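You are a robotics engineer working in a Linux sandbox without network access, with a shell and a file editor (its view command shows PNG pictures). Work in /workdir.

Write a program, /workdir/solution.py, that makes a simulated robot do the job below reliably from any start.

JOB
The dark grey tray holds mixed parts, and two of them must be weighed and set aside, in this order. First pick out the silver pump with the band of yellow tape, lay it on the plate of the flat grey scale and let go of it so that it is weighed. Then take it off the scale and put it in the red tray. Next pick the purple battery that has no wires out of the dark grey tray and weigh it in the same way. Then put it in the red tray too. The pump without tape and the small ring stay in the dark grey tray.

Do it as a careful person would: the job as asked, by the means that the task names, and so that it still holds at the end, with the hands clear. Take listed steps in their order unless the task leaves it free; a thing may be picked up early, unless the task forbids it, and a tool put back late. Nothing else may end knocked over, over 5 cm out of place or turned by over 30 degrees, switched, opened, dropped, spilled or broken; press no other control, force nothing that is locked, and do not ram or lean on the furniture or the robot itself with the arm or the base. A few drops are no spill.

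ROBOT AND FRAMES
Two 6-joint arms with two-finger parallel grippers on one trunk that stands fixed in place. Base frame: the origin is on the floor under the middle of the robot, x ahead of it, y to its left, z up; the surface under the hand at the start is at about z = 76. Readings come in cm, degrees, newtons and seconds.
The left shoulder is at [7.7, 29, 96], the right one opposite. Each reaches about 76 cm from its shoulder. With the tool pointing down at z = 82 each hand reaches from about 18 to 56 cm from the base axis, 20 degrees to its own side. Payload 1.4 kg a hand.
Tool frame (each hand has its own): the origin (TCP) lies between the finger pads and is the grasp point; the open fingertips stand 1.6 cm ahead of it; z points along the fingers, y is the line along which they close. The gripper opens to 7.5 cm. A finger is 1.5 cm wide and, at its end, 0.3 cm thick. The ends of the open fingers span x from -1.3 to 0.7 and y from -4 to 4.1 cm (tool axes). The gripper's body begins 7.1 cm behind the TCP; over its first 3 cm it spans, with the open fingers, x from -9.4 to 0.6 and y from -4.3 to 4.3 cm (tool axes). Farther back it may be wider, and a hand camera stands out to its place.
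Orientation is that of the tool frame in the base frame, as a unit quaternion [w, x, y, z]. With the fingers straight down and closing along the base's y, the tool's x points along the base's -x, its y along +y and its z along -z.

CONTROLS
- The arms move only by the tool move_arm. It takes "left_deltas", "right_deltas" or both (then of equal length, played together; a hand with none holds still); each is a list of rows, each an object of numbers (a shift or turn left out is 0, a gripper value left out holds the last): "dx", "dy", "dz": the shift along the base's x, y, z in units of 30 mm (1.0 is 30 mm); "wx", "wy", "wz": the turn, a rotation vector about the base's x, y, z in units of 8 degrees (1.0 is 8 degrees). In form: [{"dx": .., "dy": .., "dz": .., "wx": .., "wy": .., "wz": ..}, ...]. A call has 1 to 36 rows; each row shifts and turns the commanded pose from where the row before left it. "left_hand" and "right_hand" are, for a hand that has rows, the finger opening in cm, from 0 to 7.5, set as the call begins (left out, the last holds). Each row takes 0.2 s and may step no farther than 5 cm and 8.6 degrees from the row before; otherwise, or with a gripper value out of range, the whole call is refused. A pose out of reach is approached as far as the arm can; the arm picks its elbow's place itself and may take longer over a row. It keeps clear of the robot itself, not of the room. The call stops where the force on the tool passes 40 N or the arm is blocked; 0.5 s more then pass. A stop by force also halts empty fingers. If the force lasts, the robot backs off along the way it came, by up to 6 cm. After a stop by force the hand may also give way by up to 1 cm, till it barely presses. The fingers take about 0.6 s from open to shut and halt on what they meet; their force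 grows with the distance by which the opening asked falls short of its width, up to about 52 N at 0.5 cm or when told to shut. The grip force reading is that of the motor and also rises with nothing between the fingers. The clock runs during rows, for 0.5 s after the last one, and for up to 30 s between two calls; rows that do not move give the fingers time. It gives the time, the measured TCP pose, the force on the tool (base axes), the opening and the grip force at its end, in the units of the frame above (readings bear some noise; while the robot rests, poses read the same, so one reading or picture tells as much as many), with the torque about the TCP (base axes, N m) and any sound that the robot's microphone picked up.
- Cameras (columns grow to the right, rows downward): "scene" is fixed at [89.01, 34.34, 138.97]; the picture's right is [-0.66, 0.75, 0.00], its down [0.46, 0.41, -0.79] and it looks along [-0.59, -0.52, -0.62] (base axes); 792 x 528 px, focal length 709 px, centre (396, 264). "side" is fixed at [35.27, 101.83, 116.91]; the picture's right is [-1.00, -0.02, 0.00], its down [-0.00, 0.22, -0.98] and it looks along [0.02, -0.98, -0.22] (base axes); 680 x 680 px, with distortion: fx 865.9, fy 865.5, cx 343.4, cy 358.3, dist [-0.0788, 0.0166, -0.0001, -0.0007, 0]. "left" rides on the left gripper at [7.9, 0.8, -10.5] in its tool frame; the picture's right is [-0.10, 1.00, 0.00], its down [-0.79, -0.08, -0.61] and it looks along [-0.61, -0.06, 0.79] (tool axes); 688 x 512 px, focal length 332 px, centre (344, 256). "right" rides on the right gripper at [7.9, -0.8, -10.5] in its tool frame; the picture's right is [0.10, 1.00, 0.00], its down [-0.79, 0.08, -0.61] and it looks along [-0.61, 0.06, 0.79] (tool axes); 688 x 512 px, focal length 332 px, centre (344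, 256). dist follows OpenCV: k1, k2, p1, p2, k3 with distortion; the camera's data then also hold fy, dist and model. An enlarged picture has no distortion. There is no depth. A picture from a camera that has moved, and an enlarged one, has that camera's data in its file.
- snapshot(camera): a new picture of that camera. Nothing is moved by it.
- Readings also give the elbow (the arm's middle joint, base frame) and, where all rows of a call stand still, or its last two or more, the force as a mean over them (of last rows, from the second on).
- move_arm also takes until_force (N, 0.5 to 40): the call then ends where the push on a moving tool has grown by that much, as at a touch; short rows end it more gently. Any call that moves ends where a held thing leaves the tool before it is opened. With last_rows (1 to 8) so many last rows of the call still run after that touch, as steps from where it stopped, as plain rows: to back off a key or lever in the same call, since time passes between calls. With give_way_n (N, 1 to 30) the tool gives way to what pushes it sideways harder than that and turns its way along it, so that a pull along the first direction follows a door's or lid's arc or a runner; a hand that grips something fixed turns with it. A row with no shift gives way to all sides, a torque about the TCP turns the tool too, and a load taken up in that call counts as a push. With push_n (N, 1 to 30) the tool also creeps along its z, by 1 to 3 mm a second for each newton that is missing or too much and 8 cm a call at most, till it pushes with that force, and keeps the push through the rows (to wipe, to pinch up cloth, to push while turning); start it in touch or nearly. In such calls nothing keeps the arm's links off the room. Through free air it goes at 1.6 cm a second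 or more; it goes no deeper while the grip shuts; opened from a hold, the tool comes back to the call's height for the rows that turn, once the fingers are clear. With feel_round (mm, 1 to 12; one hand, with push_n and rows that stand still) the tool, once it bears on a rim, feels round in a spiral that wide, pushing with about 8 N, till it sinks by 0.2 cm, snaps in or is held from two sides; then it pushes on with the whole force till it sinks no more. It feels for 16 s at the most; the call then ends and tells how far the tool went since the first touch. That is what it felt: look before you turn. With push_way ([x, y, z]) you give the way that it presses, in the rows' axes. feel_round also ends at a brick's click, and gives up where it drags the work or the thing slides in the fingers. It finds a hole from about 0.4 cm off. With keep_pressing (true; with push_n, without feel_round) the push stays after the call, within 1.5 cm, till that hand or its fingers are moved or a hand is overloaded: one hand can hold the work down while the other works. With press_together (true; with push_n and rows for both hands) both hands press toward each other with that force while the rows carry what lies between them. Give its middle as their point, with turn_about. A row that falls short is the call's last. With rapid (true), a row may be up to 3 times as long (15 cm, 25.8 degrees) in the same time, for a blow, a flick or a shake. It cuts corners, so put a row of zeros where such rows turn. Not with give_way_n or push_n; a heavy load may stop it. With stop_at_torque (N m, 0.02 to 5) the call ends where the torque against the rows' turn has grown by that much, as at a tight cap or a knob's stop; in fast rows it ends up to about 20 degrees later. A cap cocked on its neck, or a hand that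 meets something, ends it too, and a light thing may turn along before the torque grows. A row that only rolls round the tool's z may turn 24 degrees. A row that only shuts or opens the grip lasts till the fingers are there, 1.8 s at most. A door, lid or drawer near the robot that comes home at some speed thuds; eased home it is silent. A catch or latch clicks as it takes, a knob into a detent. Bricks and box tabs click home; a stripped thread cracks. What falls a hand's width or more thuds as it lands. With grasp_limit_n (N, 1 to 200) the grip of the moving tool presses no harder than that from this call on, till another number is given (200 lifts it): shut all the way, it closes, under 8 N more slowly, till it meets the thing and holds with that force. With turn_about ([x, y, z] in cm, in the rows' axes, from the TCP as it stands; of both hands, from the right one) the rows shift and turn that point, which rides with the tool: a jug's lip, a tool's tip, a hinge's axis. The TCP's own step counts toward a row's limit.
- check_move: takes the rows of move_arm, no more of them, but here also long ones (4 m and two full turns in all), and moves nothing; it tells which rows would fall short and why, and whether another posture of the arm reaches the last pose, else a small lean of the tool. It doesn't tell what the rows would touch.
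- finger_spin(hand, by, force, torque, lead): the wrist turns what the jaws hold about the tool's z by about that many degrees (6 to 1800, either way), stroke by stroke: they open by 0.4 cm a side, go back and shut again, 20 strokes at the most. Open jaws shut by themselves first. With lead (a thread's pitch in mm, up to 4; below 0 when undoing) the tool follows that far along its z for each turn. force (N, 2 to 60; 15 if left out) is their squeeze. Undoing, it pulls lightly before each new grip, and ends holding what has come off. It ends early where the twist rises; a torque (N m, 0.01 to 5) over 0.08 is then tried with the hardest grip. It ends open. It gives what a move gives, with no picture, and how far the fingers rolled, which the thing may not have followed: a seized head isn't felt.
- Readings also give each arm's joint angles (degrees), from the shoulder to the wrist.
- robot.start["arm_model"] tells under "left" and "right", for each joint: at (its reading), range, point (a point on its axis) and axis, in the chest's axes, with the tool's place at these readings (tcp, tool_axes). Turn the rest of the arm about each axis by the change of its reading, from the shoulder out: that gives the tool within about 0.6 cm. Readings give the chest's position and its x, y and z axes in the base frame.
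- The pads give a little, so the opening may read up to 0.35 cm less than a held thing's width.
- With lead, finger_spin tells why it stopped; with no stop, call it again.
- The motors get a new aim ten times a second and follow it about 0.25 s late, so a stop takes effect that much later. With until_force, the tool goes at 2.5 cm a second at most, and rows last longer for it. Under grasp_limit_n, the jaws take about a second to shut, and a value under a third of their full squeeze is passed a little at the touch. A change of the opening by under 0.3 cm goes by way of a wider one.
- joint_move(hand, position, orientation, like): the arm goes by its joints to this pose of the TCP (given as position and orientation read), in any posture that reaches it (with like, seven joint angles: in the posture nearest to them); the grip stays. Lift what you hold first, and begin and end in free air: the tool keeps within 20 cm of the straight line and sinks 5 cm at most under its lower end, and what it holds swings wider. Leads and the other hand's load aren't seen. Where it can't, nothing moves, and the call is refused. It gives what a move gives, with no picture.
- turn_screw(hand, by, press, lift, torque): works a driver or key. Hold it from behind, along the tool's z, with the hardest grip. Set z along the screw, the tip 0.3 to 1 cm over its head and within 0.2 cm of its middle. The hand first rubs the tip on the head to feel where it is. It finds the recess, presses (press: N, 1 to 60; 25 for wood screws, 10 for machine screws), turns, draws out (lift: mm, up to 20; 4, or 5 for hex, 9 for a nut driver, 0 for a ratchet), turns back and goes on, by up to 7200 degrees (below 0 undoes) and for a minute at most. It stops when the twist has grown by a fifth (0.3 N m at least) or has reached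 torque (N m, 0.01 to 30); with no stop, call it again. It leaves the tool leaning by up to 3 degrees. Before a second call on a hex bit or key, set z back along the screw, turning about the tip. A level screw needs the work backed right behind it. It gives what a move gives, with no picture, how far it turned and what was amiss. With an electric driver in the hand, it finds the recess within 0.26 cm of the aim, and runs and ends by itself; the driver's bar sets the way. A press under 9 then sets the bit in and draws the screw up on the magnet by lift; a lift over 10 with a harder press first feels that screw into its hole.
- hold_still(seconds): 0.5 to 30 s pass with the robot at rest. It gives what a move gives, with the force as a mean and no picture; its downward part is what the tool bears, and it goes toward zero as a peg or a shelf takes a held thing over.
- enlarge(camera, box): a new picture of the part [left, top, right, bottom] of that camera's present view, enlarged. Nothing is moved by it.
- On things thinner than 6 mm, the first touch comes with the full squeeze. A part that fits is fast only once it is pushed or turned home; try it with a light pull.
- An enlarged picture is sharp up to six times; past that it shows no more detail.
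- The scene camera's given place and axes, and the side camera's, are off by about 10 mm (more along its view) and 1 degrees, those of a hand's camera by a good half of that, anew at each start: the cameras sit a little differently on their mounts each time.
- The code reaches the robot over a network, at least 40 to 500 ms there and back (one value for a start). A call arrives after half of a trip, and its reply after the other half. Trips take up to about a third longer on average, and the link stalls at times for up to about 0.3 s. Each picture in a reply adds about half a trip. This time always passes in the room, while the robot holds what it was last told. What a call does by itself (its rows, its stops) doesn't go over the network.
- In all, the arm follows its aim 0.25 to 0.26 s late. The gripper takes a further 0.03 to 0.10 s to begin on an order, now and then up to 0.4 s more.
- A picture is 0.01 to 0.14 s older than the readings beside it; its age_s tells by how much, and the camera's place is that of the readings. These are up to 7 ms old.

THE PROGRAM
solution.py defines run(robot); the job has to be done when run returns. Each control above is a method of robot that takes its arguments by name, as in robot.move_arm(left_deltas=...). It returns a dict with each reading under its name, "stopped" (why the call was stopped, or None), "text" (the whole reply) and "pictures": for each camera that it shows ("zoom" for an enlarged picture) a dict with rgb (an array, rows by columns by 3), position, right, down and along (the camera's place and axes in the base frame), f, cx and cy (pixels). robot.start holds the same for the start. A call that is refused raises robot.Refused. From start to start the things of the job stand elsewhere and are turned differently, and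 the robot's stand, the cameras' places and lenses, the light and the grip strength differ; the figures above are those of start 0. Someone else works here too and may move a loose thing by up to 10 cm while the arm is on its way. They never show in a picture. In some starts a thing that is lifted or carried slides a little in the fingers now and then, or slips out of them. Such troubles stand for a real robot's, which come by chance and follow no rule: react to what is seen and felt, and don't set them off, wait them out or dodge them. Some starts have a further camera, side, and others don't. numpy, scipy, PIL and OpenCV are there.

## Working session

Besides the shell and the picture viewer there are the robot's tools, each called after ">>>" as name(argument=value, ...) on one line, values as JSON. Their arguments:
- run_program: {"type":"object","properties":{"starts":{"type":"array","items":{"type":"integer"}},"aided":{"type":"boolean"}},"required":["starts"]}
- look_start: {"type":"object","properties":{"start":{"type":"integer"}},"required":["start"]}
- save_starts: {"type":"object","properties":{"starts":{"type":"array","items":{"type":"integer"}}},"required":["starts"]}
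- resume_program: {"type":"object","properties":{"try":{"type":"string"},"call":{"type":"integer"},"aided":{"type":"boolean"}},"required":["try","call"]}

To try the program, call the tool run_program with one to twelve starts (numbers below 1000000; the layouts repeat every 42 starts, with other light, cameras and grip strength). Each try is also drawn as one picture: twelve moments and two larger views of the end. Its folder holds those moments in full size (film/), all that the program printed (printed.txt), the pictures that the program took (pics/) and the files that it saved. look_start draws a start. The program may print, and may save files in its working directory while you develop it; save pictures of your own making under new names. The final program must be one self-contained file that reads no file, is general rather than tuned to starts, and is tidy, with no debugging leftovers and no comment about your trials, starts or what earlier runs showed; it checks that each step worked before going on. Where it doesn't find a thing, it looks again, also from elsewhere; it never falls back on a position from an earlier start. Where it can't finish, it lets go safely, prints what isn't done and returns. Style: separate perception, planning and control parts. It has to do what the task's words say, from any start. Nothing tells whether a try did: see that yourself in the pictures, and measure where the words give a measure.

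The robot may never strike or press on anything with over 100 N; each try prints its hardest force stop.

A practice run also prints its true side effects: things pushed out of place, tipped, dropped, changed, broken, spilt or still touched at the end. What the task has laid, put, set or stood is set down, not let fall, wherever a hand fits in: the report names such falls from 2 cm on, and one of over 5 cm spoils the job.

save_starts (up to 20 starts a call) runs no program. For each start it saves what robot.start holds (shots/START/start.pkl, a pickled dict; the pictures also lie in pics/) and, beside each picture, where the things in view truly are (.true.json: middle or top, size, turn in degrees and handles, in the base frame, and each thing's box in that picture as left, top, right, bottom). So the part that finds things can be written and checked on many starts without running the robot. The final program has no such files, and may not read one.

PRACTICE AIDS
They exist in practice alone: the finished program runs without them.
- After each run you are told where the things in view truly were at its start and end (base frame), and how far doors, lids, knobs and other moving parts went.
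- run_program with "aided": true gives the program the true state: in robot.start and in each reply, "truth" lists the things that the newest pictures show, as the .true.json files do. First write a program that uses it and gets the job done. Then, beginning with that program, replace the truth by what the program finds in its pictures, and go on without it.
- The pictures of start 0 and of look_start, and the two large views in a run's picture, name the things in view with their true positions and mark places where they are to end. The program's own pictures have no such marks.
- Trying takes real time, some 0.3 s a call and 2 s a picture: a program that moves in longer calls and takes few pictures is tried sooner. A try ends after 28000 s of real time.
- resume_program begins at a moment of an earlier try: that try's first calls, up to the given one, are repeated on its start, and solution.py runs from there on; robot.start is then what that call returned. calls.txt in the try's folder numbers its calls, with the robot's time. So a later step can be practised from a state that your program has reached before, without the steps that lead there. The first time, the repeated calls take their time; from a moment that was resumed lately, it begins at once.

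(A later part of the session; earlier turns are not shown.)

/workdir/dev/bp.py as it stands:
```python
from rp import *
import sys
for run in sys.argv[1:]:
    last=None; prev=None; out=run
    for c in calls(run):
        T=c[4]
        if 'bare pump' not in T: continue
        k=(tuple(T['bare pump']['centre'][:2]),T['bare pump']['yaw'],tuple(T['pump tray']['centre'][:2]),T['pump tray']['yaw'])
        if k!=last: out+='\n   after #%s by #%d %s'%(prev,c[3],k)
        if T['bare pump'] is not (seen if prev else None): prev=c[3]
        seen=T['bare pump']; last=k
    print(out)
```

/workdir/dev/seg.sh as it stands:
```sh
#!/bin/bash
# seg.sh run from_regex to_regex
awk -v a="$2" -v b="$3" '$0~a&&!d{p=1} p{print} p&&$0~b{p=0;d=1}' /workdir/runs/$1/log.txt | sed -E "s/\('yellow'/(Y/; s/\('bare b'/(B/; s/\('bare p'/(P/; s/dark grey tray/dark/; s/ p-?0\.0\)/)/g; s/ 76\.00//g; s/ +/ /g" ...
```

>>> run_program(starts=[1,3,11,18,20,22,23,24], aided=true)

```text
start 1: the program ran to its end; ended at 445 s after 295 calls; force stops 0; side effects: none; picture: runs/021_start1/film.png
truly, at the start (base frame, cm): yellow-taped pump middle [45.0, 4.5, 77.5], turned -4.0 degrees; bench scale pan top [54.8, -10.0, 77.8], turned -90.0 degrees; reject tray middle [50.3, -40.9, 78.0], turned 50.0 degrees; bare battery cell middle [50.4, 6.9, 77.0], turned -89.0 degrees; bench scale tare button middle [44.4, -15.5, 77.9], slid to -0.0 (shut 0.0, open 0.2); tester vent valve middle [57.6, 41.3, 80.9], turned to 0.0 degrees (shut 0.0, open 90.0); tester run button middle [57.6, 46.7, 80.2], slid to -0.0 (shut 0.0, open 0.3); bench scale middle [53.0, -10.0, 76.9], turned -90.0 degrees; pump tray middle [45.0, 7.0, 78.0], turned -90.0 degrees; bare pump middle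 [44.4, 9.6, 77.5], turned 0.0 degrees; charger power switch middle [57.6, 20.0, 80.5], turned to 0.0 degrees (shut 0.0, open 90.0); charger contact slide middle [64.0, 28.6, 81.4], slid to 1.6 (shut 0.0, open 1.6); spare bottle collar middle [50.6, 11.1, 77.1], turned -90.0 degrees
truly, at the end (base frame, cm): yellow-taped pump middle [49.5, -42.5, 77.5], turned -40.0 degrees; bench scale pan top [54.8, -10.0, 77.8], turned -90.0 degrees; reject tray middle [50.3, -40.9, 78.0], turned 50.0 degrees; bare battery cell middle [50.4, -37.6, 77.0], turned 155.0 degrees; tester vent valve middle [57.6, 41.3, 80.9], turned to 0.0 degrees (shut 0.0, open 90.0); tester run button middle [57.6, 46.7, 80.2], slid to -0.0 (shut 0.0, open 0.3); bench scale tare button middle [44.4, -15.5, 77.9], slid to -0.0 (shut 0.0, open 0.2); bare pump middle [44.4, 9.6, 77.5], turned 0.0 degrees; charger power switch middle [57.6, 20.0, 80.5], turned to 0.0 degrees (shut 0.0, open 90.0); charger contact slide middle [64.0, 28.6, 81.4], slid to 1.6 (shut 0.0, open 1.6); spare bottle collar middle [50.6, 11.1, 77.1], turned -90.0 degrees; pump tray middle [45.0, 7.0, 78.0], turned -90.0 degrees
truly, parts that move: bench scale tare button slides from 0 (shut) to 2 (open) mm: -0 at the start, -0 to -0 on the way, -0 at the end; tester vent valve turns from 0 (shut) to 90 (open) degrees: 0 at the start, 0 to 0 on the way, 0 at the end; tester run button slides from 0 (shut) to 3 (open) mm: -0 at the start, -0 to -0 on the way, -0 at the end; charger power switch turns from 0 (shut) to 90 (open) degrees: 0 at the start, 0 to 0 on the way, 0 at the end; charger contact slide slides from 0 (shut) to 16 (open) mm: 16 at the start, 16 to 16 on the way, 16 at the end; counter zero button slides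 from 0 (shut) to 3 (open) mm: -0 at the start, -0 to -0 on the way, -0 at the end; red stop button slides from 0 (shut) to 3 (open) mm: -0 at the start, -0 to -0 on the way, -0 at the end
Trying anew with the taped pump: it is not where it was

start 3: the program ran to its end; ended at 198 s after 113 calls; force stops 0; side effects: none; picture: runs/021_start3/film.png
truly, at the start (base frame, cm): yellow-taped pump middle [50.0, 9.5, 77.5], turned -4.0 degrees; bench scale pan top [59.8, -5.0, 77.8], turned -90.0 degrees; reject tray middle [49.5, -29.4, 78.0], turned 154.0 degrees; bare battery cell middle [55.4, 11.9, 77.0], turned -89.0 degrees; bench scale tare button middle [49.4, -10.5, 77.9], slid to -0.0 (shut 0.0, open 0.2); bench scale middle [58.0, -5.0, 76.9], turned -90.0 degrees; pump tray middle [50.0, 12.0, 78.0], turned -90.0 degrees; tester vent valve middle [62.6, 46.3, 80.9], turned to 0.0 degrees (shut 0.0, open 90.0); bare pump middle [49.4, 14.6, 77.5], turned 0.0 degrees; tester run button middle [62.6, 51.7, 80.2], slid to -0.0 (shut 0.0, open 0.3); charger power switch middle [62.6, 25.0, 80.5], turned to 0.0 degrees (shut 0.0, open 90.0)
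truly, at the end (base frame, cm): yellow-taped pump middle [72.8, -4.3, 77.2], turned -75.0 degrees; bench scale pan top [59.8, -5.0, 77.8], turned -90.0 degrees; reject tray middle [49.5, -29.4, 78.0], turned 154.0 degrees; bare battery cell middle [55.4, 11.9, 77.0], turned -89.0 degrees; bare pump middle [49.4, 14.6, 77.5], turned 0.0 degrees; tester vent valve middle [62.6, 46.3, 80.9], turned to 0.0 degrees (shut 0.0, open 90.0); tester run button middle [62.6, 51.7, 80.2], slid to -0.0 (shut 0.0, open 0.3); pump tray middle [50.0, 12.0, 78.0], turned -90.0 degrees; bench scale tare button middle [49.4, -10.5, 77.9], slid to -0.0 (shut 0.0, open 0.2); charger power switch middle [62.6, 25.0, 80.5], turned to 0.0 degrees (shut 0.0, open 90.0); spare bottle collar middle [55.6, 16.1, 77.1], turned -90.0 degrees
truly, parts that move: bench scale tare button slides from 0 (shut) to 2 (open) mm: -0 at the start, -0 to -0 on the way, -0 at the end; tester vent valve turns from 0 (shut) to 90 (open) degrees: 0 at the start, 0 to 0 on the way, 0 at the end; tester run button slides from 0 (shut) to 3 (open) mm: -0 at the start, -0 to -0 on the way, -0 at the end; charger power switch turns from 0 (shut) to 90 (open) degrees: 0 at the start, 0 to 0 on the way, 0 at the end; charger contact slide slides from 0 (shut) to 16 (open) mm: 16 at the start, 16 to 16 on the way, 16 at the end
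Trying anew with the taped pump: it is not where it was
Trying anew with the taped pump: no grasp is within reach
Trying anew with the taped pump: no grasp is within reach
Trying anew with the taped pump: no grasp is within reach
Trying anew with the taped pump: no grasp is within reach
Trying anew with the taped pump: no grasp is within reach
Trying anew with the taped pump: no grasp is within reach
Trying anew with the taped pump: no grasp is within reach
Trying anew with the taped pump: no grasp is within reach
Trying anew with the taped pump: no grasp is within reach
Stopping: the taped pump could not be brought to the red tray
Not done: bringing the taped pump to the red tray.
Not done: bringing the bare battery to the scale.
Not done: bringing the bare battery to the red tray.

start 11: the program ran to its end; ended at 414 s after 261 calls; force stops 0; side effects: none; picture: runs/021_start11/film.png
truly, at the start (base frame, cm): yellow-taped pump middle [50.0, 9.5, 77.5], turned -4.0 degrees; bench scale pan top [59.8, -5.0, 77.8], turned -90.0 degrees; reject tray middle [38.6, -27.6, 78.0], turned -155.0 degrees; bare battery cell middle [55.4, 11.9, 77.0], turned -89.0 degrees; bench scale tare button middle [49.4, -10.5, 77.9], slid to -0.0 (shut 0.0, open 0.2); bench scale middle [58.0, -5.0, 76.9], turned -90.0 degrees; pump tray middle [50.0, 12.0, 78.0], turned -90.0 degrees; tester vent valve middle [62.6, 46.3, 80.9], turned to 0.0 degrees (shut 0.0, open 90.0); bare pump middle [49.4, 14.6, 77.5], turned 0.0 degrees; tester run button middle [62.6, 51.7, 80.2], slid to -0.0 (shut 0.0, open 0.3); charger power switch middle [62.6, 25.0, 80.5], turned to 0.0 degrees (shut 0.0, open 90.0)
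truly, at the end (base frame, cm): yellow-taped pump middle [37.6, -28.6, 77.5], turned -66.0 degrees; bench scale pan top [59.8, -5.0, 77.8], turned -90.0 degrees; reject tray middle [38.6, -27.6, 78.0], turned -155.0 degrees; bare battery cell middle [41.7, -28.8, 77.0], turned 115.0 degrees; bare pump middle [49.4, 14.6, 77.5], turned 0.0 degrees; tester vent valve middle [62.6, 46.3, 80.9], turned to 0.0 degrees (shut 0.0, open 90.0); tester run button middle [62.6, 51.7, 80.2], slid to -0.0 (shut 0.0, open 0.3); bench scale tare button middle [49.4, -10.5, 77.9], slid to -0.0 (shut 0.0, open 0.2); pump tray middle [50.0, 12.0, 78.0], turned -90.0 degrees; charger power switch middle [62.6, 25.0, 80.5], turned to 0.0 degrees (shut 0.0, open 90.0); spare bottle collar middle [55.6, 16.1, 77.1], turned -90.0 degrees
truly, parts that move: bench scale tare button slides from 0 (shut) to 2 (open) mm: -0 at the start, -0 to -0 on the way, -0 at the end; tester vent valve turns from 0 (shut) to 90 (open) degrees: 0 at the start, 0 to 0 on the way, 0 at the end; tester run button slides from 0 (shut) to 3 (open) mm: -0 at the start, -0 to -0 on the way, -0 at the end; charger power switch turns from 0 (shut) to 90 (open) degrees: 0 at the start, 0 to 0 on the way, 0 at the end; charger contact slide slides from 0 (shut) to 16 (open) mm: 16 at the start, 16 to 16 on the way, 16 at the end

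start 18: the program ran to its end; ended at 435 s after 272 calls; force stops 0; side effects: none; picture: runs/021_start18/film.png
truly, at the start (base frame, cm): yellow-taped pump middle [45.0, 4.5, 77.5], turned -4.0 degrees; bench scale pan top [54.8, -10.0, 77.8], turned -90.0 degrees; reject tray middle [47.8, -40.2, 78.0], turned -55.0 degrees; bare battery cell middle [50.4, 6.9, 77.0], turned -89.0 degrees; bench scale tare button middle [44.4, -15.5, 77.9], slid to -0.0 (shut 0.0, open 0.2); bench scale middle [53.0, -10.0, 76.9], turned -90.0 degrees; tester vent valve middle [57.6, 41.3, 80.9], turned to 0.0 degrees (shut 0.0, open 90.0); tester run button middle [57.6, 46.7, 80.2], slid to -0.0 (shut 0.0, open 0.3); pump tray middle [45.0, 7.0, 78.0], turned -90.0 degrees; bare pump middle [44.4, 9.6, 77.5], turned 0.0 degrees; charger power switch middle [57.6, 20.0, 80.5], turned to 0.0 degrees (shut 0.0, open 90.0); charger contact slide middle [64.0, 28.6, 81.4], slid to 1.6 (shut 0.0, open 1.6); tester clamp slide middle [65.2, 56.4, 81.9], slid to 2.0 (shut 0.0, open 2.0); spare bottle collar middle [50.6, 11.1, 77.1], turned -90.0 degrees; laid-out set's intake weight middle [69.9, -20.8, 76.7], turned 90.0 degrees; intake tube middle [70.7, -15.7, 76.8]
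truly, at the end (base frame, cm): yellow-taped pump middle [47.4, -39.2, 77.5], turned 34.0 degrees; bench scale pan top [54.8, -10.0, 77.8], turned -90.0 degrees; reject tray middle [47.8, -40.2, 78.0], turned -55.0 degrees; bare battery cell middle [47.3, -43.5, 77.0], turned -145.0 degrees; tester vent valve middle [57.6, 41.3, 80.9], turned to 0.0 degrees (shut 0.0, open 90.0); tester run button middle [57.6, 46.7, 80.2], slid to -0.0 (shut 0.0, open 0.3); bench scale tare button middle [44.4, -15.5, 77.9], slid to -0.0 (shut 0.0, open 0.2); bare pump middle [44.4, 9.6, 77.5], turned 0.0 degrees; charger power switch middle [57.6, 20.0, 80.5], turned to 0.0 degrees (shut 0.0, open 90.0); charger contact slide middle [64.0, 28.6, 81.4], slid to 1.6 (shut 0.0, open 1.6); spare bottle collar middle [50.6, 11.1, 77.1], turned -90.0 degrees; pump tray middle [45.0, 7.0, 78.0], turned -90.0 degrees; bench scale middle [53.0, -10.0, 76.9], turned -90.0 degrees
truly, parts that move: bench scale tare button slides from 0 (shut) to 2 (open) mm: -0 at the start, -0 to -0 on the way, -0 at the end; tester vent valve turns from 0 (shut) to 90 (open) degrees: 0 at the start, 0 to 0 on the way, 0 at the end; tester run button slides from 0 (shut) to 3 (open) mm: -0 at the start, -0 to -0 on the way, -0 at the end; charger power switch turns from 0 (shut) to 90 (open) degrees: 0 at the start, 0 to 0 on the way, 0 at the end; charger contact slide slides from 0 (shut) to 16 (open) mm: 16 at the start, 16 to 16 on the way, 16 at the end; tester clamp slide slides from 0 (shut) to 20 (open) mm: 20 at the start, 20 to 20 on the way, 20 at the end; counter zero button slides from 0 (shut) to 3 (open) mm: -0 at the start, -0 to -0 on the way, -0 at the end; green start button slides from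 0 (shut) to 3 (open) mm: -0 at the start, -0 to -0 on the way, -0 at the end
Trying anew with the taped pump: it is not where it was

start 20: the program ran to its end; ended at 380 s after 276 calls; force stops 0; side effects: none; picture: runs/021_start20/film.png
truly, at the start (base frame, cm): yellow-taped pump middle [45.0, 14.5, 77.5], turned -4.0 degrees; bench scale pan top [54.8, 0.0, 77.8], turned -90.0 degrees; reject tray middle [48.6, -27.6, 78.0], turned 30.0 degrees; bare battery cell middle [50.4, 16.9, 77.0], turned -89.0 degrees; bench scale tare button middle [44.4, -5.5, 77.9], slid to -0.0 (shut 0.0, open 0.2); bench scale middle [53.0, 0.0, 76.9], turned -90.0 degrees; tester vent valve middle [57.6, 51.3, 80.9], turned to 0.0 degrees (shut 0.0, open 90.0); bare pump middle [44.4, 19.6, 77.5], turned 0.0 degrees; charger power switch middle [57.6, 30.0, 80.5], turned to 0.0 degrees (shut 0.0, open 90.0); pump tray middle [45.0, 17.0, 78.0], turned -90.0 degrees; spare bottle collar middle [50.6, 21.1, 77.1], turned -90.0 degrees; charger contact slide middle [64.0, 38.6, 81.4], slid to 1.6 (shut 0.0, open 1.6)
truly, at the end (base frame, cm): yellow-taped pump middle [47.7, -28.8, 77.5], turned -61.0 degrees; bench scale pan top [54.8, 0.0, 77.8], turned -90.0 degrees; reject tray middle [48.6, -27.6, 78.0], turned 30.0 degrees; bare battery cell middle [52.2, -28.3, 77.0], turned 120.0 degrees; bare pump middle [44.4, 19.6, 77.5], turned 0.0 degrees; pump tray middle [45.0, 17.0, 78.0], turned -90.0 degrees; charger power switch middle [57.6, 30.0, 80.5], turned to 0.0 degrees (shut 0.0, open 90.0); spare bottle collar middle [50.6, 21.1, 77.1], turned -90.0 degrees; bench scale tare button middle [44.4, -5.5, 77.9], slid to -0.0 (shut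 0.0, open 0.2)
truly, parts that move: bench scale tare button slides from 0 (shut) to 2 (open) mm: -0 at the start, -0 to -0 on the way, -0 at the end; tester vent valve turns from 0 (shut) to 90 (open) degrees: 0 at the start, 0 to 0 on the way, 0 at the end; charger power switch turns from 0 (shut) to 90 (open) degrees: 0 at the start, 0 to 0 on the way, 0 at the end; charger contact slide slides from 0 (shut) to 16 (open) mm: 16 at the start, 16 to 16 on the way, 16 at the end; counter zero button slides from 0 (shut) to 3 (open) mm: -0 at the start, -0 to -0 on the way, -0 at the end; red stop button slides from 0 (shut) to 3 (open) mm: -0 at the start, -0 to -0 on the way, -0 at the end; green start button slides from 0 (shut) to 3 (open) mm: -0 at the start, -0 to -0 on the way, -0 at the end

start 22: the program ran to its end; ended at 340 s after 266 calls; force stops 0; side effects: none; picture: runs/021_start22/film.png
truly, at the start (base frame, cm): yellow-taped pump middle [40.0, 9.5, 77.5], turned -4.0 degrees; bench scale pan top [49.8, -5.0, 77.8], turned -90.0 degrees; reject tray middle [39.2, -36.1, 78.0], turned -114.0 degrees; bare battery cell middle [45.4, 11.9, 77.0], turned -89.0 degrees; bench scale tare button middle [39.4, -10.5, 77.9], slid to -0.0 (shut 0.0, open 0.2); bench scale middle [48.0, -5.0, 76.9], turned -90.0 degrees; tester vent valve middle [52.6, 46.3, 80.9], turned to 0.0 degrees (shut 0.0, open 90.0); tester run button middle [52.6, 51.7, 80.2], slid to -0.0 (shut 0.0, open 0.3); pump tray middle [40.0, 12.0, 78.0], turned -90.0 degrees; charger power switch middle [52.6, 25.0, 80.5], turned to 0.0 degrees (shut 0.0, open 90.0); bare pump middle [39.4, 14.6, 77.5], turned 0.0 degrees; charger contact slide middle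 [59.0, 33.6, 81.4], slid to 1.6 (shut 0.0, open 1.6); spare bottle collar middle [45.6, 16.1, 77.1], turned -90.0 degrees; laid-out set's intake weight middle [64.9, -15.8, 76.7], turned 90.0 degrees; intake tube middle [65.7, -10.7, 76.8]; laid-out set's bottle collar middle [66.7, -5.9, 77.4], turned 143.0 degrees
truly, at the end (base frame, cm): yellow-taped pump middle [39.2, -37.4, 77.5], turned -24.0 degrees; bench scale pan top [49.8, -5.0, 77.8], turned -90.0 degrees; reject tray middle [39.2, -36.1, 78.0], turned -114.0 degrees; bare battery cell middle [38.1, -33.0, 77.0], turned 156.0 degrees; tester vent valve middle [52.6, 46.3, 80.9], turned to 0.0 degrees (shut 0.0, open 90.0); tester run button middle [52.6, 51.7, 80.2], slid to -0.0 (shut 0.0, open 0.3); charger power switch middle [52.6, 25.0, 80.5], turned to 0.0 degrees (shut 0.0, open 90.0); bare pump middle [39.4, 14.6, 77.5], turned 0.0 degrees; charger contact slide middle [59.0, 33.6, 81.4], slid to 1.6 (shut 0.0, open 1.6); spare bottle collar middle [45.6, 16.1, 77.1], turned -90.0 degrees; pump tray middle [40.0, 12.0, 78.0], turned -90.0 degrees; bench scale tare button middle [39.4, -10.5, 77.9], slid to -0.0 (shut 0.0, open 0.2)
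truly, parts that move: bench scale tare button slides from 0 (shut) to 2 (open) mm: -0 at the start, -0 to -0 on the way, -0 at the end; tester vent valve turns from 0 (shut) to 90 (open) degrees: 0 at the start, 0 to 0 on the way, 0 at the end; tester run button slides from 0 (shut) to 3 (open) mm: -0 at the start, -0 to -0 on the way, -0 at the end; charger power switch turns from 0 (shut) to 90 (open) degrees: 0 at the start, 0 to 0 on the way, 0 at the end; charger contact slide slides from 0 (shut) to 16 (open) mm: 16 at the start, 16 to 16 on the way, 16 at the end; tester clamp slide slides from 0 (shut) to 20 (open) mm: 20 at the start, 20 to 20 on the way, 20 at the end

start 23: the program ran to its end; ended at 450 s after 273 calls; force stops 0; side effects: none; picture: runs/021_start23/film.png
truly, at the start (base frame, cm): yellow-taped pump middle [45.0, 4.5, 77.5], turned -4.0 degrees; bench scale pan top [54.8, -10.0, 77.8], turned -90.0 degrees; reject tray middle [42.4, -39.0, 78.0], turned 64.0 degrees; bare battery cell middle [50.4, 6.9, 77.0], turned -89.0 degrees; bench scale tare button middle [44.4, -15.5, 77.9], slid to -0.0 (shut 0.0, open 0.2); bench scale middle [53.0, -10.0, 76.9], turned -90.0 degrees; tester vent valve middle [57.6, 41.3, 80.9], turned to 0.0 degrees (shut 0.0, open 90.0); tester run button middle [57.6, 46.7, 80.2], slid to -0.0 (shut 0.0, open 0.3); pump tray middle [45.0, 7.0, 78.0], turned -90.0 degrees; bare pump middle [44.4, 9.6, 77.5], turned 0.0 degrees; charger power switch middle [57.6, 20.0, 80.5], turned to 0.0 degrees (shut 0.0, open 90.0); charger contact slide middle [64.0, 28.6, 81.4], slid to 1.6 (shut 0.0, open 1.6); tester clamp slide middle [65.2, 56.4, 81.9], slid to 2.0 (shut 0.0,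 open 2.0); spare bottle collar middle [50.6, 11.1, 77.1], turned -90.0 degrees; laid-out set's intake weight middle [69.9, -20.8, 76.7], turned 90.0 degrees; intake tube middle [70.7, -15.7, 76.8]
truly, at the end (base frame, cm): yellow-taped pump middle [42.3, -40.4, 77.5], turned -27.0 degrees; bench scale pan top [54.8, -10.0, 77.8], turned -90.0 degrees; reject tray middle [42.4, -39.0, 78.0], turned 64.0 degrees; bare battery cell middle [41.6, -35.7, 77.0], turned 153.0 degrees; tester vent valve middle [57.6, 41.3, 80.9], turned to 0.0 degrees (shut 0.0, open 90.0); tester run button middle [57.6, 46.7, 80.2], slid to -0.0 (shut 0.0, open 0.3); bench scale tare button middle [44.4, -15.5, 77.9], slid to -0.0 (shut 0.0, open 0.2); bare pump middle [44.4, 9.6, 77.5], turned 0.0 degrees; charger power switch middle [57.6, 20.0, 80.5], turned to 0.0 degrees (shut 0.0, open 90.0); charger contact slide middle [64.0, 28.6, 81.4], slid to 1.6 (shut 0.0, open 1.6); spare bottle collar middle [50.6, 11.1, 77.1], turned -90.0 degrees; pump tray middle [45.0, 7.0, 78.0], turned -90.0 degrees; tester clamp slide middle [65.2, 56.4, 81.9], slid to 2.0 (shut 0.0, open 2.0)
truly, parts that move: bench scale tare button slides from 0 (shut) to 2 (open) mm: -0 at the start, -0 to -0 on the way, -0 at the end; tester vent valve turns from 0 (shut) to 90 (open) degrees: 0 at the start, 0 to 0 on the way, 0 at the end; tester run button slides from 0 (shut) to 3 (open) mm: -0 at the start, -0 to -0 on the way, -0 at the end; charger power switch turns from 0 (shut) to 90 (open) degrees: 0 at the start, 0 to 0 on the way, 0 at the end; charger contact slide slides from 0 (shut) to 16 (open) mm: 16 at the start, 16 to 16 on the way, 16 at the end; tester clamp slide slides from 0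 (shut) to 20 (open) mm: 20 at the start, 20 to 20 on the way, 20 at the end
Trying anew with the taped pump: it is not where it was

start 24: the program ran to its end; ended at 475 s after 300 calls; force stops 0; side effects: pump was pushed out of place; picture: runs/021_start24/film.png
truly, at the start (base frame, cm): yellow-taped pump middle [50.0, 9.5, 77.5], turned -4.0 degrees; bench scale pan top [59.8, -5.0, 77.8], turned -90.0 degrees; reject tray middle [54.3, -33.4, 78.0], turned -8.0 degrees; bare battery cell middle [55.4, 11.9, 77.0], turned -89.0 degrees; bench scale tare button middle [49.4, -10.5, 77.9], slid to -0.0 (shut 0.0, open 0.2); bench scale middle [58.0, -5.0, 76.9], turned -90.0 degrees; pump tray middle [50.0, 12.0, 78.0], turned -90.0 degrees; bare pump middle [49.4, 14.6, 77.5], turned 0.0 degrees; tester vent valve middle [62.6, 46.3, 80.9], turned to 0.0 degrees (shut 0.0, open 90.0); tester run button middle [62.6, 51.7, 80.2], slid to -0.0 (shut 0.0, open 0.3); spare bottle collar middle [55.6, 16.1, 77.1], turned -90.0 degrees; charger power switch middle [62.6, 25.0, 80.5], turned to 0.0 degrees (shut 0.0, open 90.0)
truly, at the end (base frame, cm): yellow-taped pump middle [56.3, -32.9, 77.5], turned 67.0 degrees; bench scale pan top [59.8, -5.0, 77.8], turned -90.0 degrees; reject tray middle [54.3, -33.4, 78.0], turned -8.0 degrees; bare battery cell middle [52.2, -30.3, 77.0], turned 81.0 degrees; tester vent valve middle [62.6, 46.3, 80.9], turned to 0.0 degrees (shut 0.0, open 90.0); bare pump middle [49.7, 14.2, 77.5], turned 11.0 degrees; tester run button middle [62.6, 51.7, 80.2], slid to -0.0 (shut 0.0, open 0.3); pump tray middle [50.1, 12.0, 78.0], turned -90.0 degrees; bench scale tare button middle [49.4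, -10.5, 77.9], slid to -0.0 (shut 0.0, open 0.2); charger power switch middle [62.6, 25.0, 80.5], turned to 0.0 degrees (shut 0.0, open 90.0); spare bottle collar middle [55.6, 16.1, 77.1], turned -90.0 degrees
truly, parts that move: bench scale tare button slides from 0 (shut) to 2 (open) mm: -0 at the start, -0 to -0 on the way, -0 at the end; tester vent valve turns from 0 (shut) to 90 (open) degrees: 0 at the start, 0 to 0 on the way, 0 at the end; tester run button slides from 0 (shut) to 3 (open) mm: -0 at the start, -0 to -0 on the way, -0 at the end; charger power switch turns from 0 (shut) to 90 (open) degrees: 0 at the start, 0 to 0 on the way, 0 at the end; counter zero button slides from 0 (shut) to 3 (open) mm: -0 at the start, -0 to -0 on the way, -0 at the end; red stop button slides from 0 (shut) to 3 (open) mm: -0 at the start, -0 to -0 on the way, -0 at the end; charger contact slide slides from 0 (shut) to 16 (open) mm: 16 at the start, 16 to 16 on the way, 16 at the end; green start button slides from 0 (shut) to 3 (open) mm: -0 at the start, -0 to -0 on the way, -0 at the end
Trying anew with the taped pump: stopped in row 7 (left hand): the held thing left the tool; the commanded pose is now the measured one
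```

```bash
cd /workdir/dev; ./seg.sh 021_start3 '> lay ' 'PLAN grasp.*None' 170 | head -70
```

```text
 91.4 > lay taped pump scale
 91.4 PLAN laying scale ('(0.60 3.60 3.00 y0.0)', '[58.07 -0.63 80.04 yaw-0.2 roll-8.0 pitch31.8]', array([31.01, 66.2 , 46.67, 35.77, 99.7 , 30.37])) 0.4s
 95.6 #52 l 7 [58.14 -0.33 85.06 yaw-0.3 roll-8.0 pitch31.7] lag [ 0.07 0.3 0.31 0.04 0.13 -0.15] w2.31 g31 F [-8. 6. 0.]
 95.6 held_part pic15 77/94/100 78/90/100 (0.04 -0.02 -0.01 y-0.2 p0.1)
 95.6 track pic16 scale True 100/98/52 (58.06 -5.49 y1.5) TRUE (58.00 -5.00 y0.0) err [ 0. 0. -0.35 0.62 1.04 0. ] 0.4s
 95.6 > nudge [58.08 -1.73 82.05 yaw1.5 roll-8.0 pitch31.7]
 99.3 #55 l 5 [57.68 -1.68 81.44 yaw1.5 roll-7.5 pitch30.6] lag [-0.26 0.3 0.1 0.27 0.84 -0.26] w2.31 g31 F [-6. 5. 0.]
 99.3 held_part pic17 82/93/100 83/94/100 (-0.12 0.03 0.03 y0.4 p-0.3)
 99.3 track pic18 scale True 100/98/52 (58.05 -5.54 y1.5) TRUE (58.00 -5.00 y0.0) err [ 0. 0. -0.35 0.64 1.07 0. ] 0.5s
 99.3 > touch_down [58.19 -1.81 80.02 yaw1.1 roll-8.0 pitch32.1]
 99.3 > nudge [58.19 -1.81 80.42 yaw1.1 roll-8.0 pitch32.1]
 102.6 #58 l 3 [58.44 -2.05 80.37 yaw1.0 roll-8.5 pitch32.6] lag [-0.01 -0.05 0.24 -0.5 0.24 -0.01] w2.31 g32 F [ 8. -4. 0.]
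 103.7 #59 l 1 [58.53 -2.17 80.31 yaw1.1 roll-8.6 pitch32.9] lag [ 0.08 -0.17 0.48 -0.64 -0.12 0.1 ] w2.31 g31 F [ 5. -2. 2.]
 104.8 #60 l 1 [58.68 -2.25 80.33 yaw1.1 roll-8.9 pitch33.3] lag [ 0.23 -0.25 0.8 -0.89 -0.48 0.17] w2.31 g31 F [ 3. -1. 1.]
 105.9 #61 l 1 [58.66 -2.26 80.36 yaw0.9 roll-8.9 pitch33.3] lag [ 0.21 -0.26 0.27 -0.96 -0.49 0.02] w2.31 g31 F [-3. 2. -1.]
 105.9 WATCH 0.31524682638010404 (Y, [61.0, -1.9, 79.3], 0.0) (B, [55.4, 11.9, 77.0], -89.0) (P, [49.4, 14.6, 77.5], 0.0)
 108.2 #63 l 5 [58.66 -2.15 80.32 yaw1.2 roll-8.5 pitch33.3] lag [ 0.21 -0.15 0.23 -0.56 -0.47 0.27] w2.96 g0 F [1. 0. 1.]
 108.2 WATCH None (Y, [60.9, -1.6, 79.0], 0.0) (B, [55.4, 11.9, 77.0], -89.0) (P, [49.4, 14.6, 77.5], 0.0)
 110.6 #65 l 5 [58.64 -2.13 80.30 yaw1.2 roll-8.5 pitch33.3] lag [ 0.19 -0.13 0.21 -0.56 -0.47 0.27] w5.43 g0 F [ 4. -2. 0.]
 110.6 WATCH None (Y, [60.9, -0.3, 79.0], 0.0) (B, [55.4, 11.9, 77.0], -89.0) (P, [49.4, 14.6, 77.5], 0.0)
 110.6 > nudge [58.63 -1.83 82.30 yaw1.2 roll-8.5 pitch33.3] 0.5
 113.0 #67 l 6 [58.44 -1.68 81.83 yaw1.3 roll-8.1 pitch32.7] lag [-0.27 0.08 -1.29 0.44 0.97 0.28] w5.43 g0 F [ 8. -6. -1.]
 113.0 > nudge [58.44 -1.68 86.50 yaw1.3 roll-8.1 pitch32.7]
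 115.1 #68 l 6 [58.76 -1.91 88.18 yaw1.2 roll-8.9 pitch34.0] lag [ 0.05 -0.15 0.4 -0.39 -0.37 0.37] w5.43 g0 F [-6. 3. 0.]
 115.1 WATCH None (Y, [60.9, 0.0, 79.0], 1.0) (B, [55.4, 11.9, 77.0], -89.0) (P, [49.4, 14.6, 77.5], 0.0)
 115.1 > rests_on taped pump scale
 115.1 > locate taped pump
 115.1 > find scale 0
 115.1 > look_at [58.05 -5.54 76. ] 30.0 0
 115.1 > park
 120.0 #70 l 19 [27.24 41.14 97.82 yaw0.2 roll0.3 pitch-0.4] lag [ 0.24 0.14 -0.18 0.29 0.38 0.23] w7.51 g0 F [3. 3. 2.]
 123.7 #71 r 14 [49.98 -9.03 94.10 yaw25.6 roll0.1 pitch20.2] lag [-0.25 0.03 0.19 0.14 -0.1 0.39] w7.53 g0 F [ 1. -0. -1.]
 123.7 detect pic19 scale True 99/98/92 74/82/54 62/75/79 (57.86 -4.38 y-0.1) TRUE (58.00 -5.00 y0.0) err [ 0. 0. -0.51 0.05 2.74 0. ] 1.7s
 123.7 detect_part pic19 taped pump 79/94/100 47/96/100 80/95/100 ('scale', '(1.47 5.00 3.00 y2.5 p-0.1)', 'TRUE (1.61 4.98 3.00 y1.0)') 0.7s
 129.6 track_part pic20 True 83/95/100 (1.45 4.98 3.00 y2.4 p-0.1) TRUE (1.61 4.98 3.00 y1.0)
 129.6 > deliver taped pump red tray
 129.6 WATCH None (Y, [60.9, 0.0, 79.0], 1.0) (B, [55.4, 11.9, 77.0], -89.0) (P, [49.4, 14.6, 77.5], 0.0)
 129.6 > pick taped pump red tray
 129.6 > locate taped pump
 129.6 > find scale 0
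 129.6 > look_at [57.86 -4.38 76. ] 30.0 0
 131.7 #76 r 1 [49.99 -8.30 94.12 yaw26.1 roll-0.3 pitch20.1] lag [-0.12 -0.26 0.21 -0.25 -0.19 -0.18] w7.53 g0 F [-7. -4. -1.]
 131.7 detect pic21 scale True 99/99/90 51/77/59 68/85/54 (57.83 -4.26 y-0.1) TRUE (58.00 -5.00 y0.0) err [ 0. 0. -0.49 -0.08 2.68 0. ] 1.6s
 131.7 detect_part pic21 taped pump 79/96/100 39/97/100 79/95/100 ('scale', '(1.46 5.00 3.00 y2.4 p-0.1)', 'TRUE (1.61 4.98 3.00 y1.0)') 0.6s
 131.7 clutter 0
 131.7 PLAN grasp taped pump -> red tray ('right', '[-1.30 -0.24 1.37 yaw-0.0 roll10.0 pitch30.0]', 'open 3.90', array([29.89, 66.32, 45.47, 37.24, 95.59, 28.67])) 0.2s
 136.4 #78 r 5 [57.92 -0.89 86.60 yaw2.6 roll10.2 pitch30.0] lag [-0.13 -0.29 0.33 0.15 -0.04 0.27] w3.91 g0 F [-4. -3. -0.]
 136.4 track pic22 scale True 100/100/58 (57.83 -4.10 y-0.2) TRUE (58.00 -5.00 y0.0) err [ 0. 0. -0.78 -0.23 2.71 0. ] 0.5s
 136.4 track_part pic22 True 84/98/100 (1.48 5.00 3.00 y1.8 p-0.2) TRUE (1.61 4.98 3.00 y1.0)
 136.4 > nudge [58.05 0.05 83.57 yaw1.6 roll10.0 pitch29.8]
 139.3 #80 r 4 [58.16 0.14 83.60 yaw1.8 roll10.1 pitch29.5] lag [-0.02 -0.2 0.36 0.26 0.29 0.47] w3.91 g0 F [-4. -3. 1.]
 139.3 track pic23 scale True 93/95/54 (57.81 -4.07 y-0.2) TRUE (58.00 -5.00 y0.0) err [ 0. 0. -0.79 -0.28 2.67 0. ] 0.6s
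 139.3 track_part pic23 False 27/50/100 (1.48 5.00 3.00 y1.8 p-0.2) TRUE (7.75 -0.43 3.00 y-65.0)
 139.3 SETBACK it is not where it was
 139.3 > nudge [58.16 0.14 86.50 yaw1.8 roll10.0 pitch29.5]
 142.4 #82 r 4 [58.36 0.24 86.62 yaw1.6 roll10.2 pitch30.3] lag [-0.03 -0.22 -0.8 -0.18 0.66 0.22] w3.91 g0 F [ 1. -1. -1.]
 142.4 WATCH None (Y, [72.8, -4.3, 77.2], -75.0) (B, [55.4, 11.9, 77.0], -89.0) (P, [49.4, 14.6, 77.5], 0.0)
 142.4 > pick taped pump red tray
 142.4 > locate taped pump
 142.4 > find scale 0
 142.4 > look_at [57.81 -4.07 76. ] 30.0 0
 144.6 #84 r 5 [50.07 -7.72 93.39 yaw26.6 roll0.1 pitch19.8] lag [-0.01 0.06 -0.52 -0.05 0.22 -0.01] w7.48 g0 F [3. 2. 0.]
 144.6 detect pic24 scale True 96/99/89 74/90/91 71/83/56 (57.97 -4.57 y-0.2) TRUE (58.00 -5.00 y0.0) err [ 0. 0. -0.56 -0.19 2.73 0. ] 1.9s
 144.6 detect_part pic24 taped pump 72/99/97 48/96/100 79/99/97 ('bench', '(72.33 -2.47 1.20 y-71.2)', 'TRUE (72.47 -3.05 1.20 y-75.0)') 0.7s
 144.6 > look_at [72.33 -2.47] 24.0 0
 149.3 #86 r 4 [59.44 -7.50 92.28 yaw22.7 roll0.1 pitch35.0] lag [-0.26 0.1 0.47 0.08 0.06 0.12] w7.48 g0 F [-5. -2. -0.]
 149.3 track pic25 dark True 90/71/32 (50.00 12.14 y179.9) TRUE (50.00 12.00 y0.0) err [ 0. 0. -0.71 -0.74 2.84 0. ] 0.7s
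 149.3 track pic25 scale True 100/96/49 (58.05 -4.70 y-0.3) TRUE (58.00 -5.00 y0.0) err [ 0. 0. -0.71 -0.54 2.68 0. ] 0.5s
 149.3 track pic25 red tray False 0/0/0 0.0s
 149.3 detect_part pic25 taped pump 69/100/100 53/100/100 88/100/100 36/66/100 38/54/100 45/68/100 ('bench', '(72.48 -2.66 1.21 y-71.2)', 'TRUE (72.47 -3.05 1.20 y-75.0)'
```

```bash
cd /workdir/dev; python3 bp.py 021_start24; ./seg.sh 021_start24 'PLAN grasp' '> lay ' 150 | grep -v '^ *[0-9.]* track pic' | head -90
```

```text
021_start24
   after #None by #2 ((49.4, 14.6), 0.0, (50.0, 12.0), -90.0)
   after #49 by #57 ((49.4, 12.0), 0.0, (50.0, 12.0), -90.0)
   after #65 by #71 ((49.7, 12.6), 5.0, (50.0, 12.0), -90.0)
   after #71 by #73 ((49.6, 12.7), 6.0, (50.0, 12.0), -90.0)
   after #73 by #75 ((49.8, 13.0), 9.0, (50.0, 12.0), -90.0)
   after #75 by #77 ((49.9, 13.3), 11.0, (50.0, 12.0), -90.0)
   after #77 by #87 ((49.7, 14.2), 11.0, (50.1, 12.0), -90.0)
 40.2 PLAN grasp taped pump -> scale ('left', '[-0.72 0.11 1.25 yaw0.0 roll-5.0 pitch30.0]', 'open 3.90', array([ 25.7 , 37.24, 103.91, 8.99, 95.73, 1
 47.3 #17 l 5 [47.97 10.75 85.55 yaw-5.1 roll-4.6 pitch29.4] lag [-0. 0.13 -0.4 0.48 0.5 0.54] w3.91 g0 F [ 5. -2. -0.]
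 47.3 track_part pic9 True 81/68/100 (-1.46 -2.37 1.50 y-3.5 p-0.1) TRUE (-1.29 -2.41 1.50 y-4.0)
 47.3 > nudge [47.96 10.05 83.25 yaw-5.7 roll-5.0 pitch29.9]
 50.6 #19 l 4 [47.85 9.92 83.24 yaw-6.2 roll-4.9 pitch29.8] lag [ 0.11 -0.09 0.6 -0.22 -0.43 -0.17] w3.91 g0 F [ 0. -1. 2.]
 50.6 track_part pic10 True 84/69/90 (-1.42 -2.38 1.50 y-3.6 p-0.1) TRUE (-1.29 -2.41 1.50 y-4.0)
 50.6 > nudge [48.00 9.83 81.21 yaw-5.8 roll-5.0 pitch29.9]
 53.8 #21 l 4 [47.94 9.90 81.13 yaw-5.8 roll-5.1 pitch29.7] lag [ 0.05 -0.04 0.52 -0.34 -0.22 -0.36] w3.91 g0 F [0. 0. 1.]
 53.8 track_part pic11 True 82/70/84 (-1.44 -2.36 1.50 y-3.2 p-0.2) TRUE (-1.29 -2.41 1.50 y-4.0)
 53.8 > sink [47.99 9.76 79.45 yaw-5.4 roll-5.0 pitch29.8] 0.15
 56.7 #23 l 1 [47.92 9.95 80.27 yaw-5.4 roll-4.9 pitch29.5] lag [ 0. 0.07 0.35 -0.13 -0.19 -0.11] w3.91 g0 F [-3. 2. 1.]
 57.9 #24 l 1 [47.87 9.96 80.14 yaw-5.4 roll-4.8 pitch29.4] lag [-0.08 0.16 0.52 0.05 0.01 -0.1 ] w3.91 g0 F [-3. 2. 1.]
 59.1 #25 l 1 [47.90 9.89 79.76 yaw-5.4 roll-4.8 pitch29.4] lag [-0.1 0.17 0.38 0.16 0.15 -0.1 ] w3.91 g0 F [-2. 0. 1.]
 60.3 #26 l 1 [48.20 9.73 79.88 yaw-5.4 roll-5.1 pitch30.3] lag [ 0.17 0.06 0.58 -0.12 -0.53 -0.04] w3.91 g0 F [0. 0. 2.]
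 61.5 #27 l 1 [48.19 9.71 79.85 yaw-5.5 roll-5.2 pitch30.3] lag [ 0.24 0.02 0.67 -0.25 -0.72 -0.15] w3.91 g0 F [1. 0. 2.]
 62.7 #28 l 1 [47.94 9.77 79.52 yaw-5.6 roll-4.9 pitch29.8] lag [ 0.07 0.06 0.45 -0.06 -0.45 -0.26] w3.91 g0 F [-2. 1. 1.]
 62.7 track_part pic12 True 78/79/70 (-1.42 -2.39 1.50 y-3.0 p-0.3) TRUE (-1.29 -2.41 1.50 y-4.0)
 62.7 > sink [48.00 9.60 78.75 yaw-5.1 roll-5.0 pitch29.7] 0.08
 65.5 #30 l 1 [47.76 9.74 79.13 yaw-5.2 roll-4.9 pitch29.7] lag [-0.14 0.1 0.33 0.09 -0.23 -0.05] w3.91 g0 F [-2. 3. 1.]
 66.7 #31 l 1 [47.72 9.74 78.88 yaw-5.1 roll-4.8 pitch29.3] lag [-0.28 0.15 0.18 0.28 0.14 -0.06] w3.91 g0 F [-4. 3. 3.]
 67.9 #32 l 1 [47.93 9.64 78.94 yaw-5.2 roll-4.9 pitch29.6] lag [-0.18 0.1 0.3 0.27 0.07 -0.1 ] w3.91 g0 F [-3. 2. 1.]
 69.0 #33 l 1 [48.21 9.54 78.99 yaw-5.3 roll-5.2 pitch30.3] lag [ 0.07 0.02 0.41 -0.04 -0.58 -0.18] w3.91 g0 F [0. 0. 1.]
 70.2 #34 l 1 [48.17 9.55 78.97 yaw-5.2 roll-5.2 pitch30.1] lag [ 0.12 0. 0.45 -0.14 -0.57 -0.13] w3.91 g0 F [-1. 1. 2.]
 71.4 #35 l 1 [48.14 9.51 78.95 yaw-4.9 roll-5.3 pitch30.1] lag [ 0.16 -0.06 0.49 -0.29 -0.69 0.08] w3.91 g0 F [0. 1. 1.]
 72.6 #36 l 1 [47.98 9.57 78.68 yaw-4.8 roll-4.9 pitch29.5] lag [ 0.05 -0.04 0.28 -0.05 -0.32 0.23] w3.91 g0 F [-4. 3. 1.]
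 75.2 #37 l 5 [48.00 9.58 78.69 yaw-4.8 roll-4.9 pitch29.5] lag [ 0.07 -0.03 0.29 -0.05 -0.32 0.23] w2.31 g33 F [-2. 1. 0.]
 75.2 WATCH None (Y, [50.0, 9.5, 77.5], -4.0) (B, [55.4, 11.9, 77.0], -89.0) (P, [49.4, 14.6, 77.5], 0.0)
 75.2 PLAN escape [-0.8 0.07 0. ]
 75.2 > lift_off
 76.8 #39 l 1 [48.02 9.60 78.70 yaw-4.8 roll-4.9 pitch29.5] lag [-0.04 0.05 -0.05 0.15 0.08 0.23] w2.31 g32 F [-2. 1. 0.]
 77.9 #40 l 1 [48.03 9.59 78.72 yaw-4.9 roll-5.1 pitch29.7] lag [-0.15 0.1 -0.38 0.23 0.35 0.21] w2.31 g32 F [ 0. -0. -1.]
 79.1 #41 l 1 [48.06 9.64 78.73 yaw-4.9 roll-5.1 pitch29.7] lag [-0.24 0.21 -0.72 0.43 0.75 0.21] w2.31 g32 F [ 2. -1. -3.]
 80.3 #42 l 1 [47.89 9.77 78.79 yaw-4.7 roll-4.9 pitch29.2] lag [-0.53 0.4 -1.01 0.84 1.62 0.36] w2.31 g32 F [-1. 0. -2.]
 81.5 #43 l 1 [48.05 9.65 79.18 yaw-4.9 roll-5.0 pitch29.8] lag [-0.49 0.34 -0.97 0.82 1.44 0.21] w2.31 g32 F [ 0. -0. -2.]
 82.7 #44 l 1 [48.27 9.56 79.48 yaw-4.8 roll-5.3 pitch30.4] lag [-0.38 0.31 -1.02 0.74 1.27 0.29] w2.31 g32 F [ 2. -1. -2.]
 82.7 WATCH None (Y, [50.2, 9.4, 78.3], -4.0) (B, [55.4, 11.9, 77.0], -89.0) (P, [49.4, 14.6, 77.5], 0.0)
 82.7 > nudge [47.20 9.65 80.09 yaw-4.8 roll-4.9 pitch29.5] 0.4
 85.0 #46 l 5 [47.52 9.45 80.41 yaw-5.1 roll-5.4 pitch30.4] lag [-0.08 0.1 -0.71 0.09 0.54 -0.31] w2.31 g31 F [ 4. -1. -2.]
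 85.0 > nudge [47.52 9.45 84.96 yaw-5.1 roll-5.4 pitch30.4]
 87.2 #47 l 6 [47.15 9.58 84.61 yaw-4.7 roll-4.9 pitch29.8] lag [-0.45 0.23 -1.06 0.71 1.11 0.06] w2.30 g32 F [-2. 2. -2.]
 87.2 WATCH None (Y, [49.1, 9.5, 83.4], -4.0) (B, [55.4, 11.9, 77.0], -89.0) (P, [49.4, 14.6, 77.5], 0.0)
 87.2 held_part pic13 82/73/100 82/74/100 (-0.43 0.04 0.22 y-0.9 p-0.9)
 87.2 WATCH None (Y, [49.1, 9.5, 83.4], -4.0) (B, [55.4, 11.9, 77.0], -89.0) (P, [49.4, 14.6, 77.5], 0.0)
 87.2 > lay taped pump scale
```

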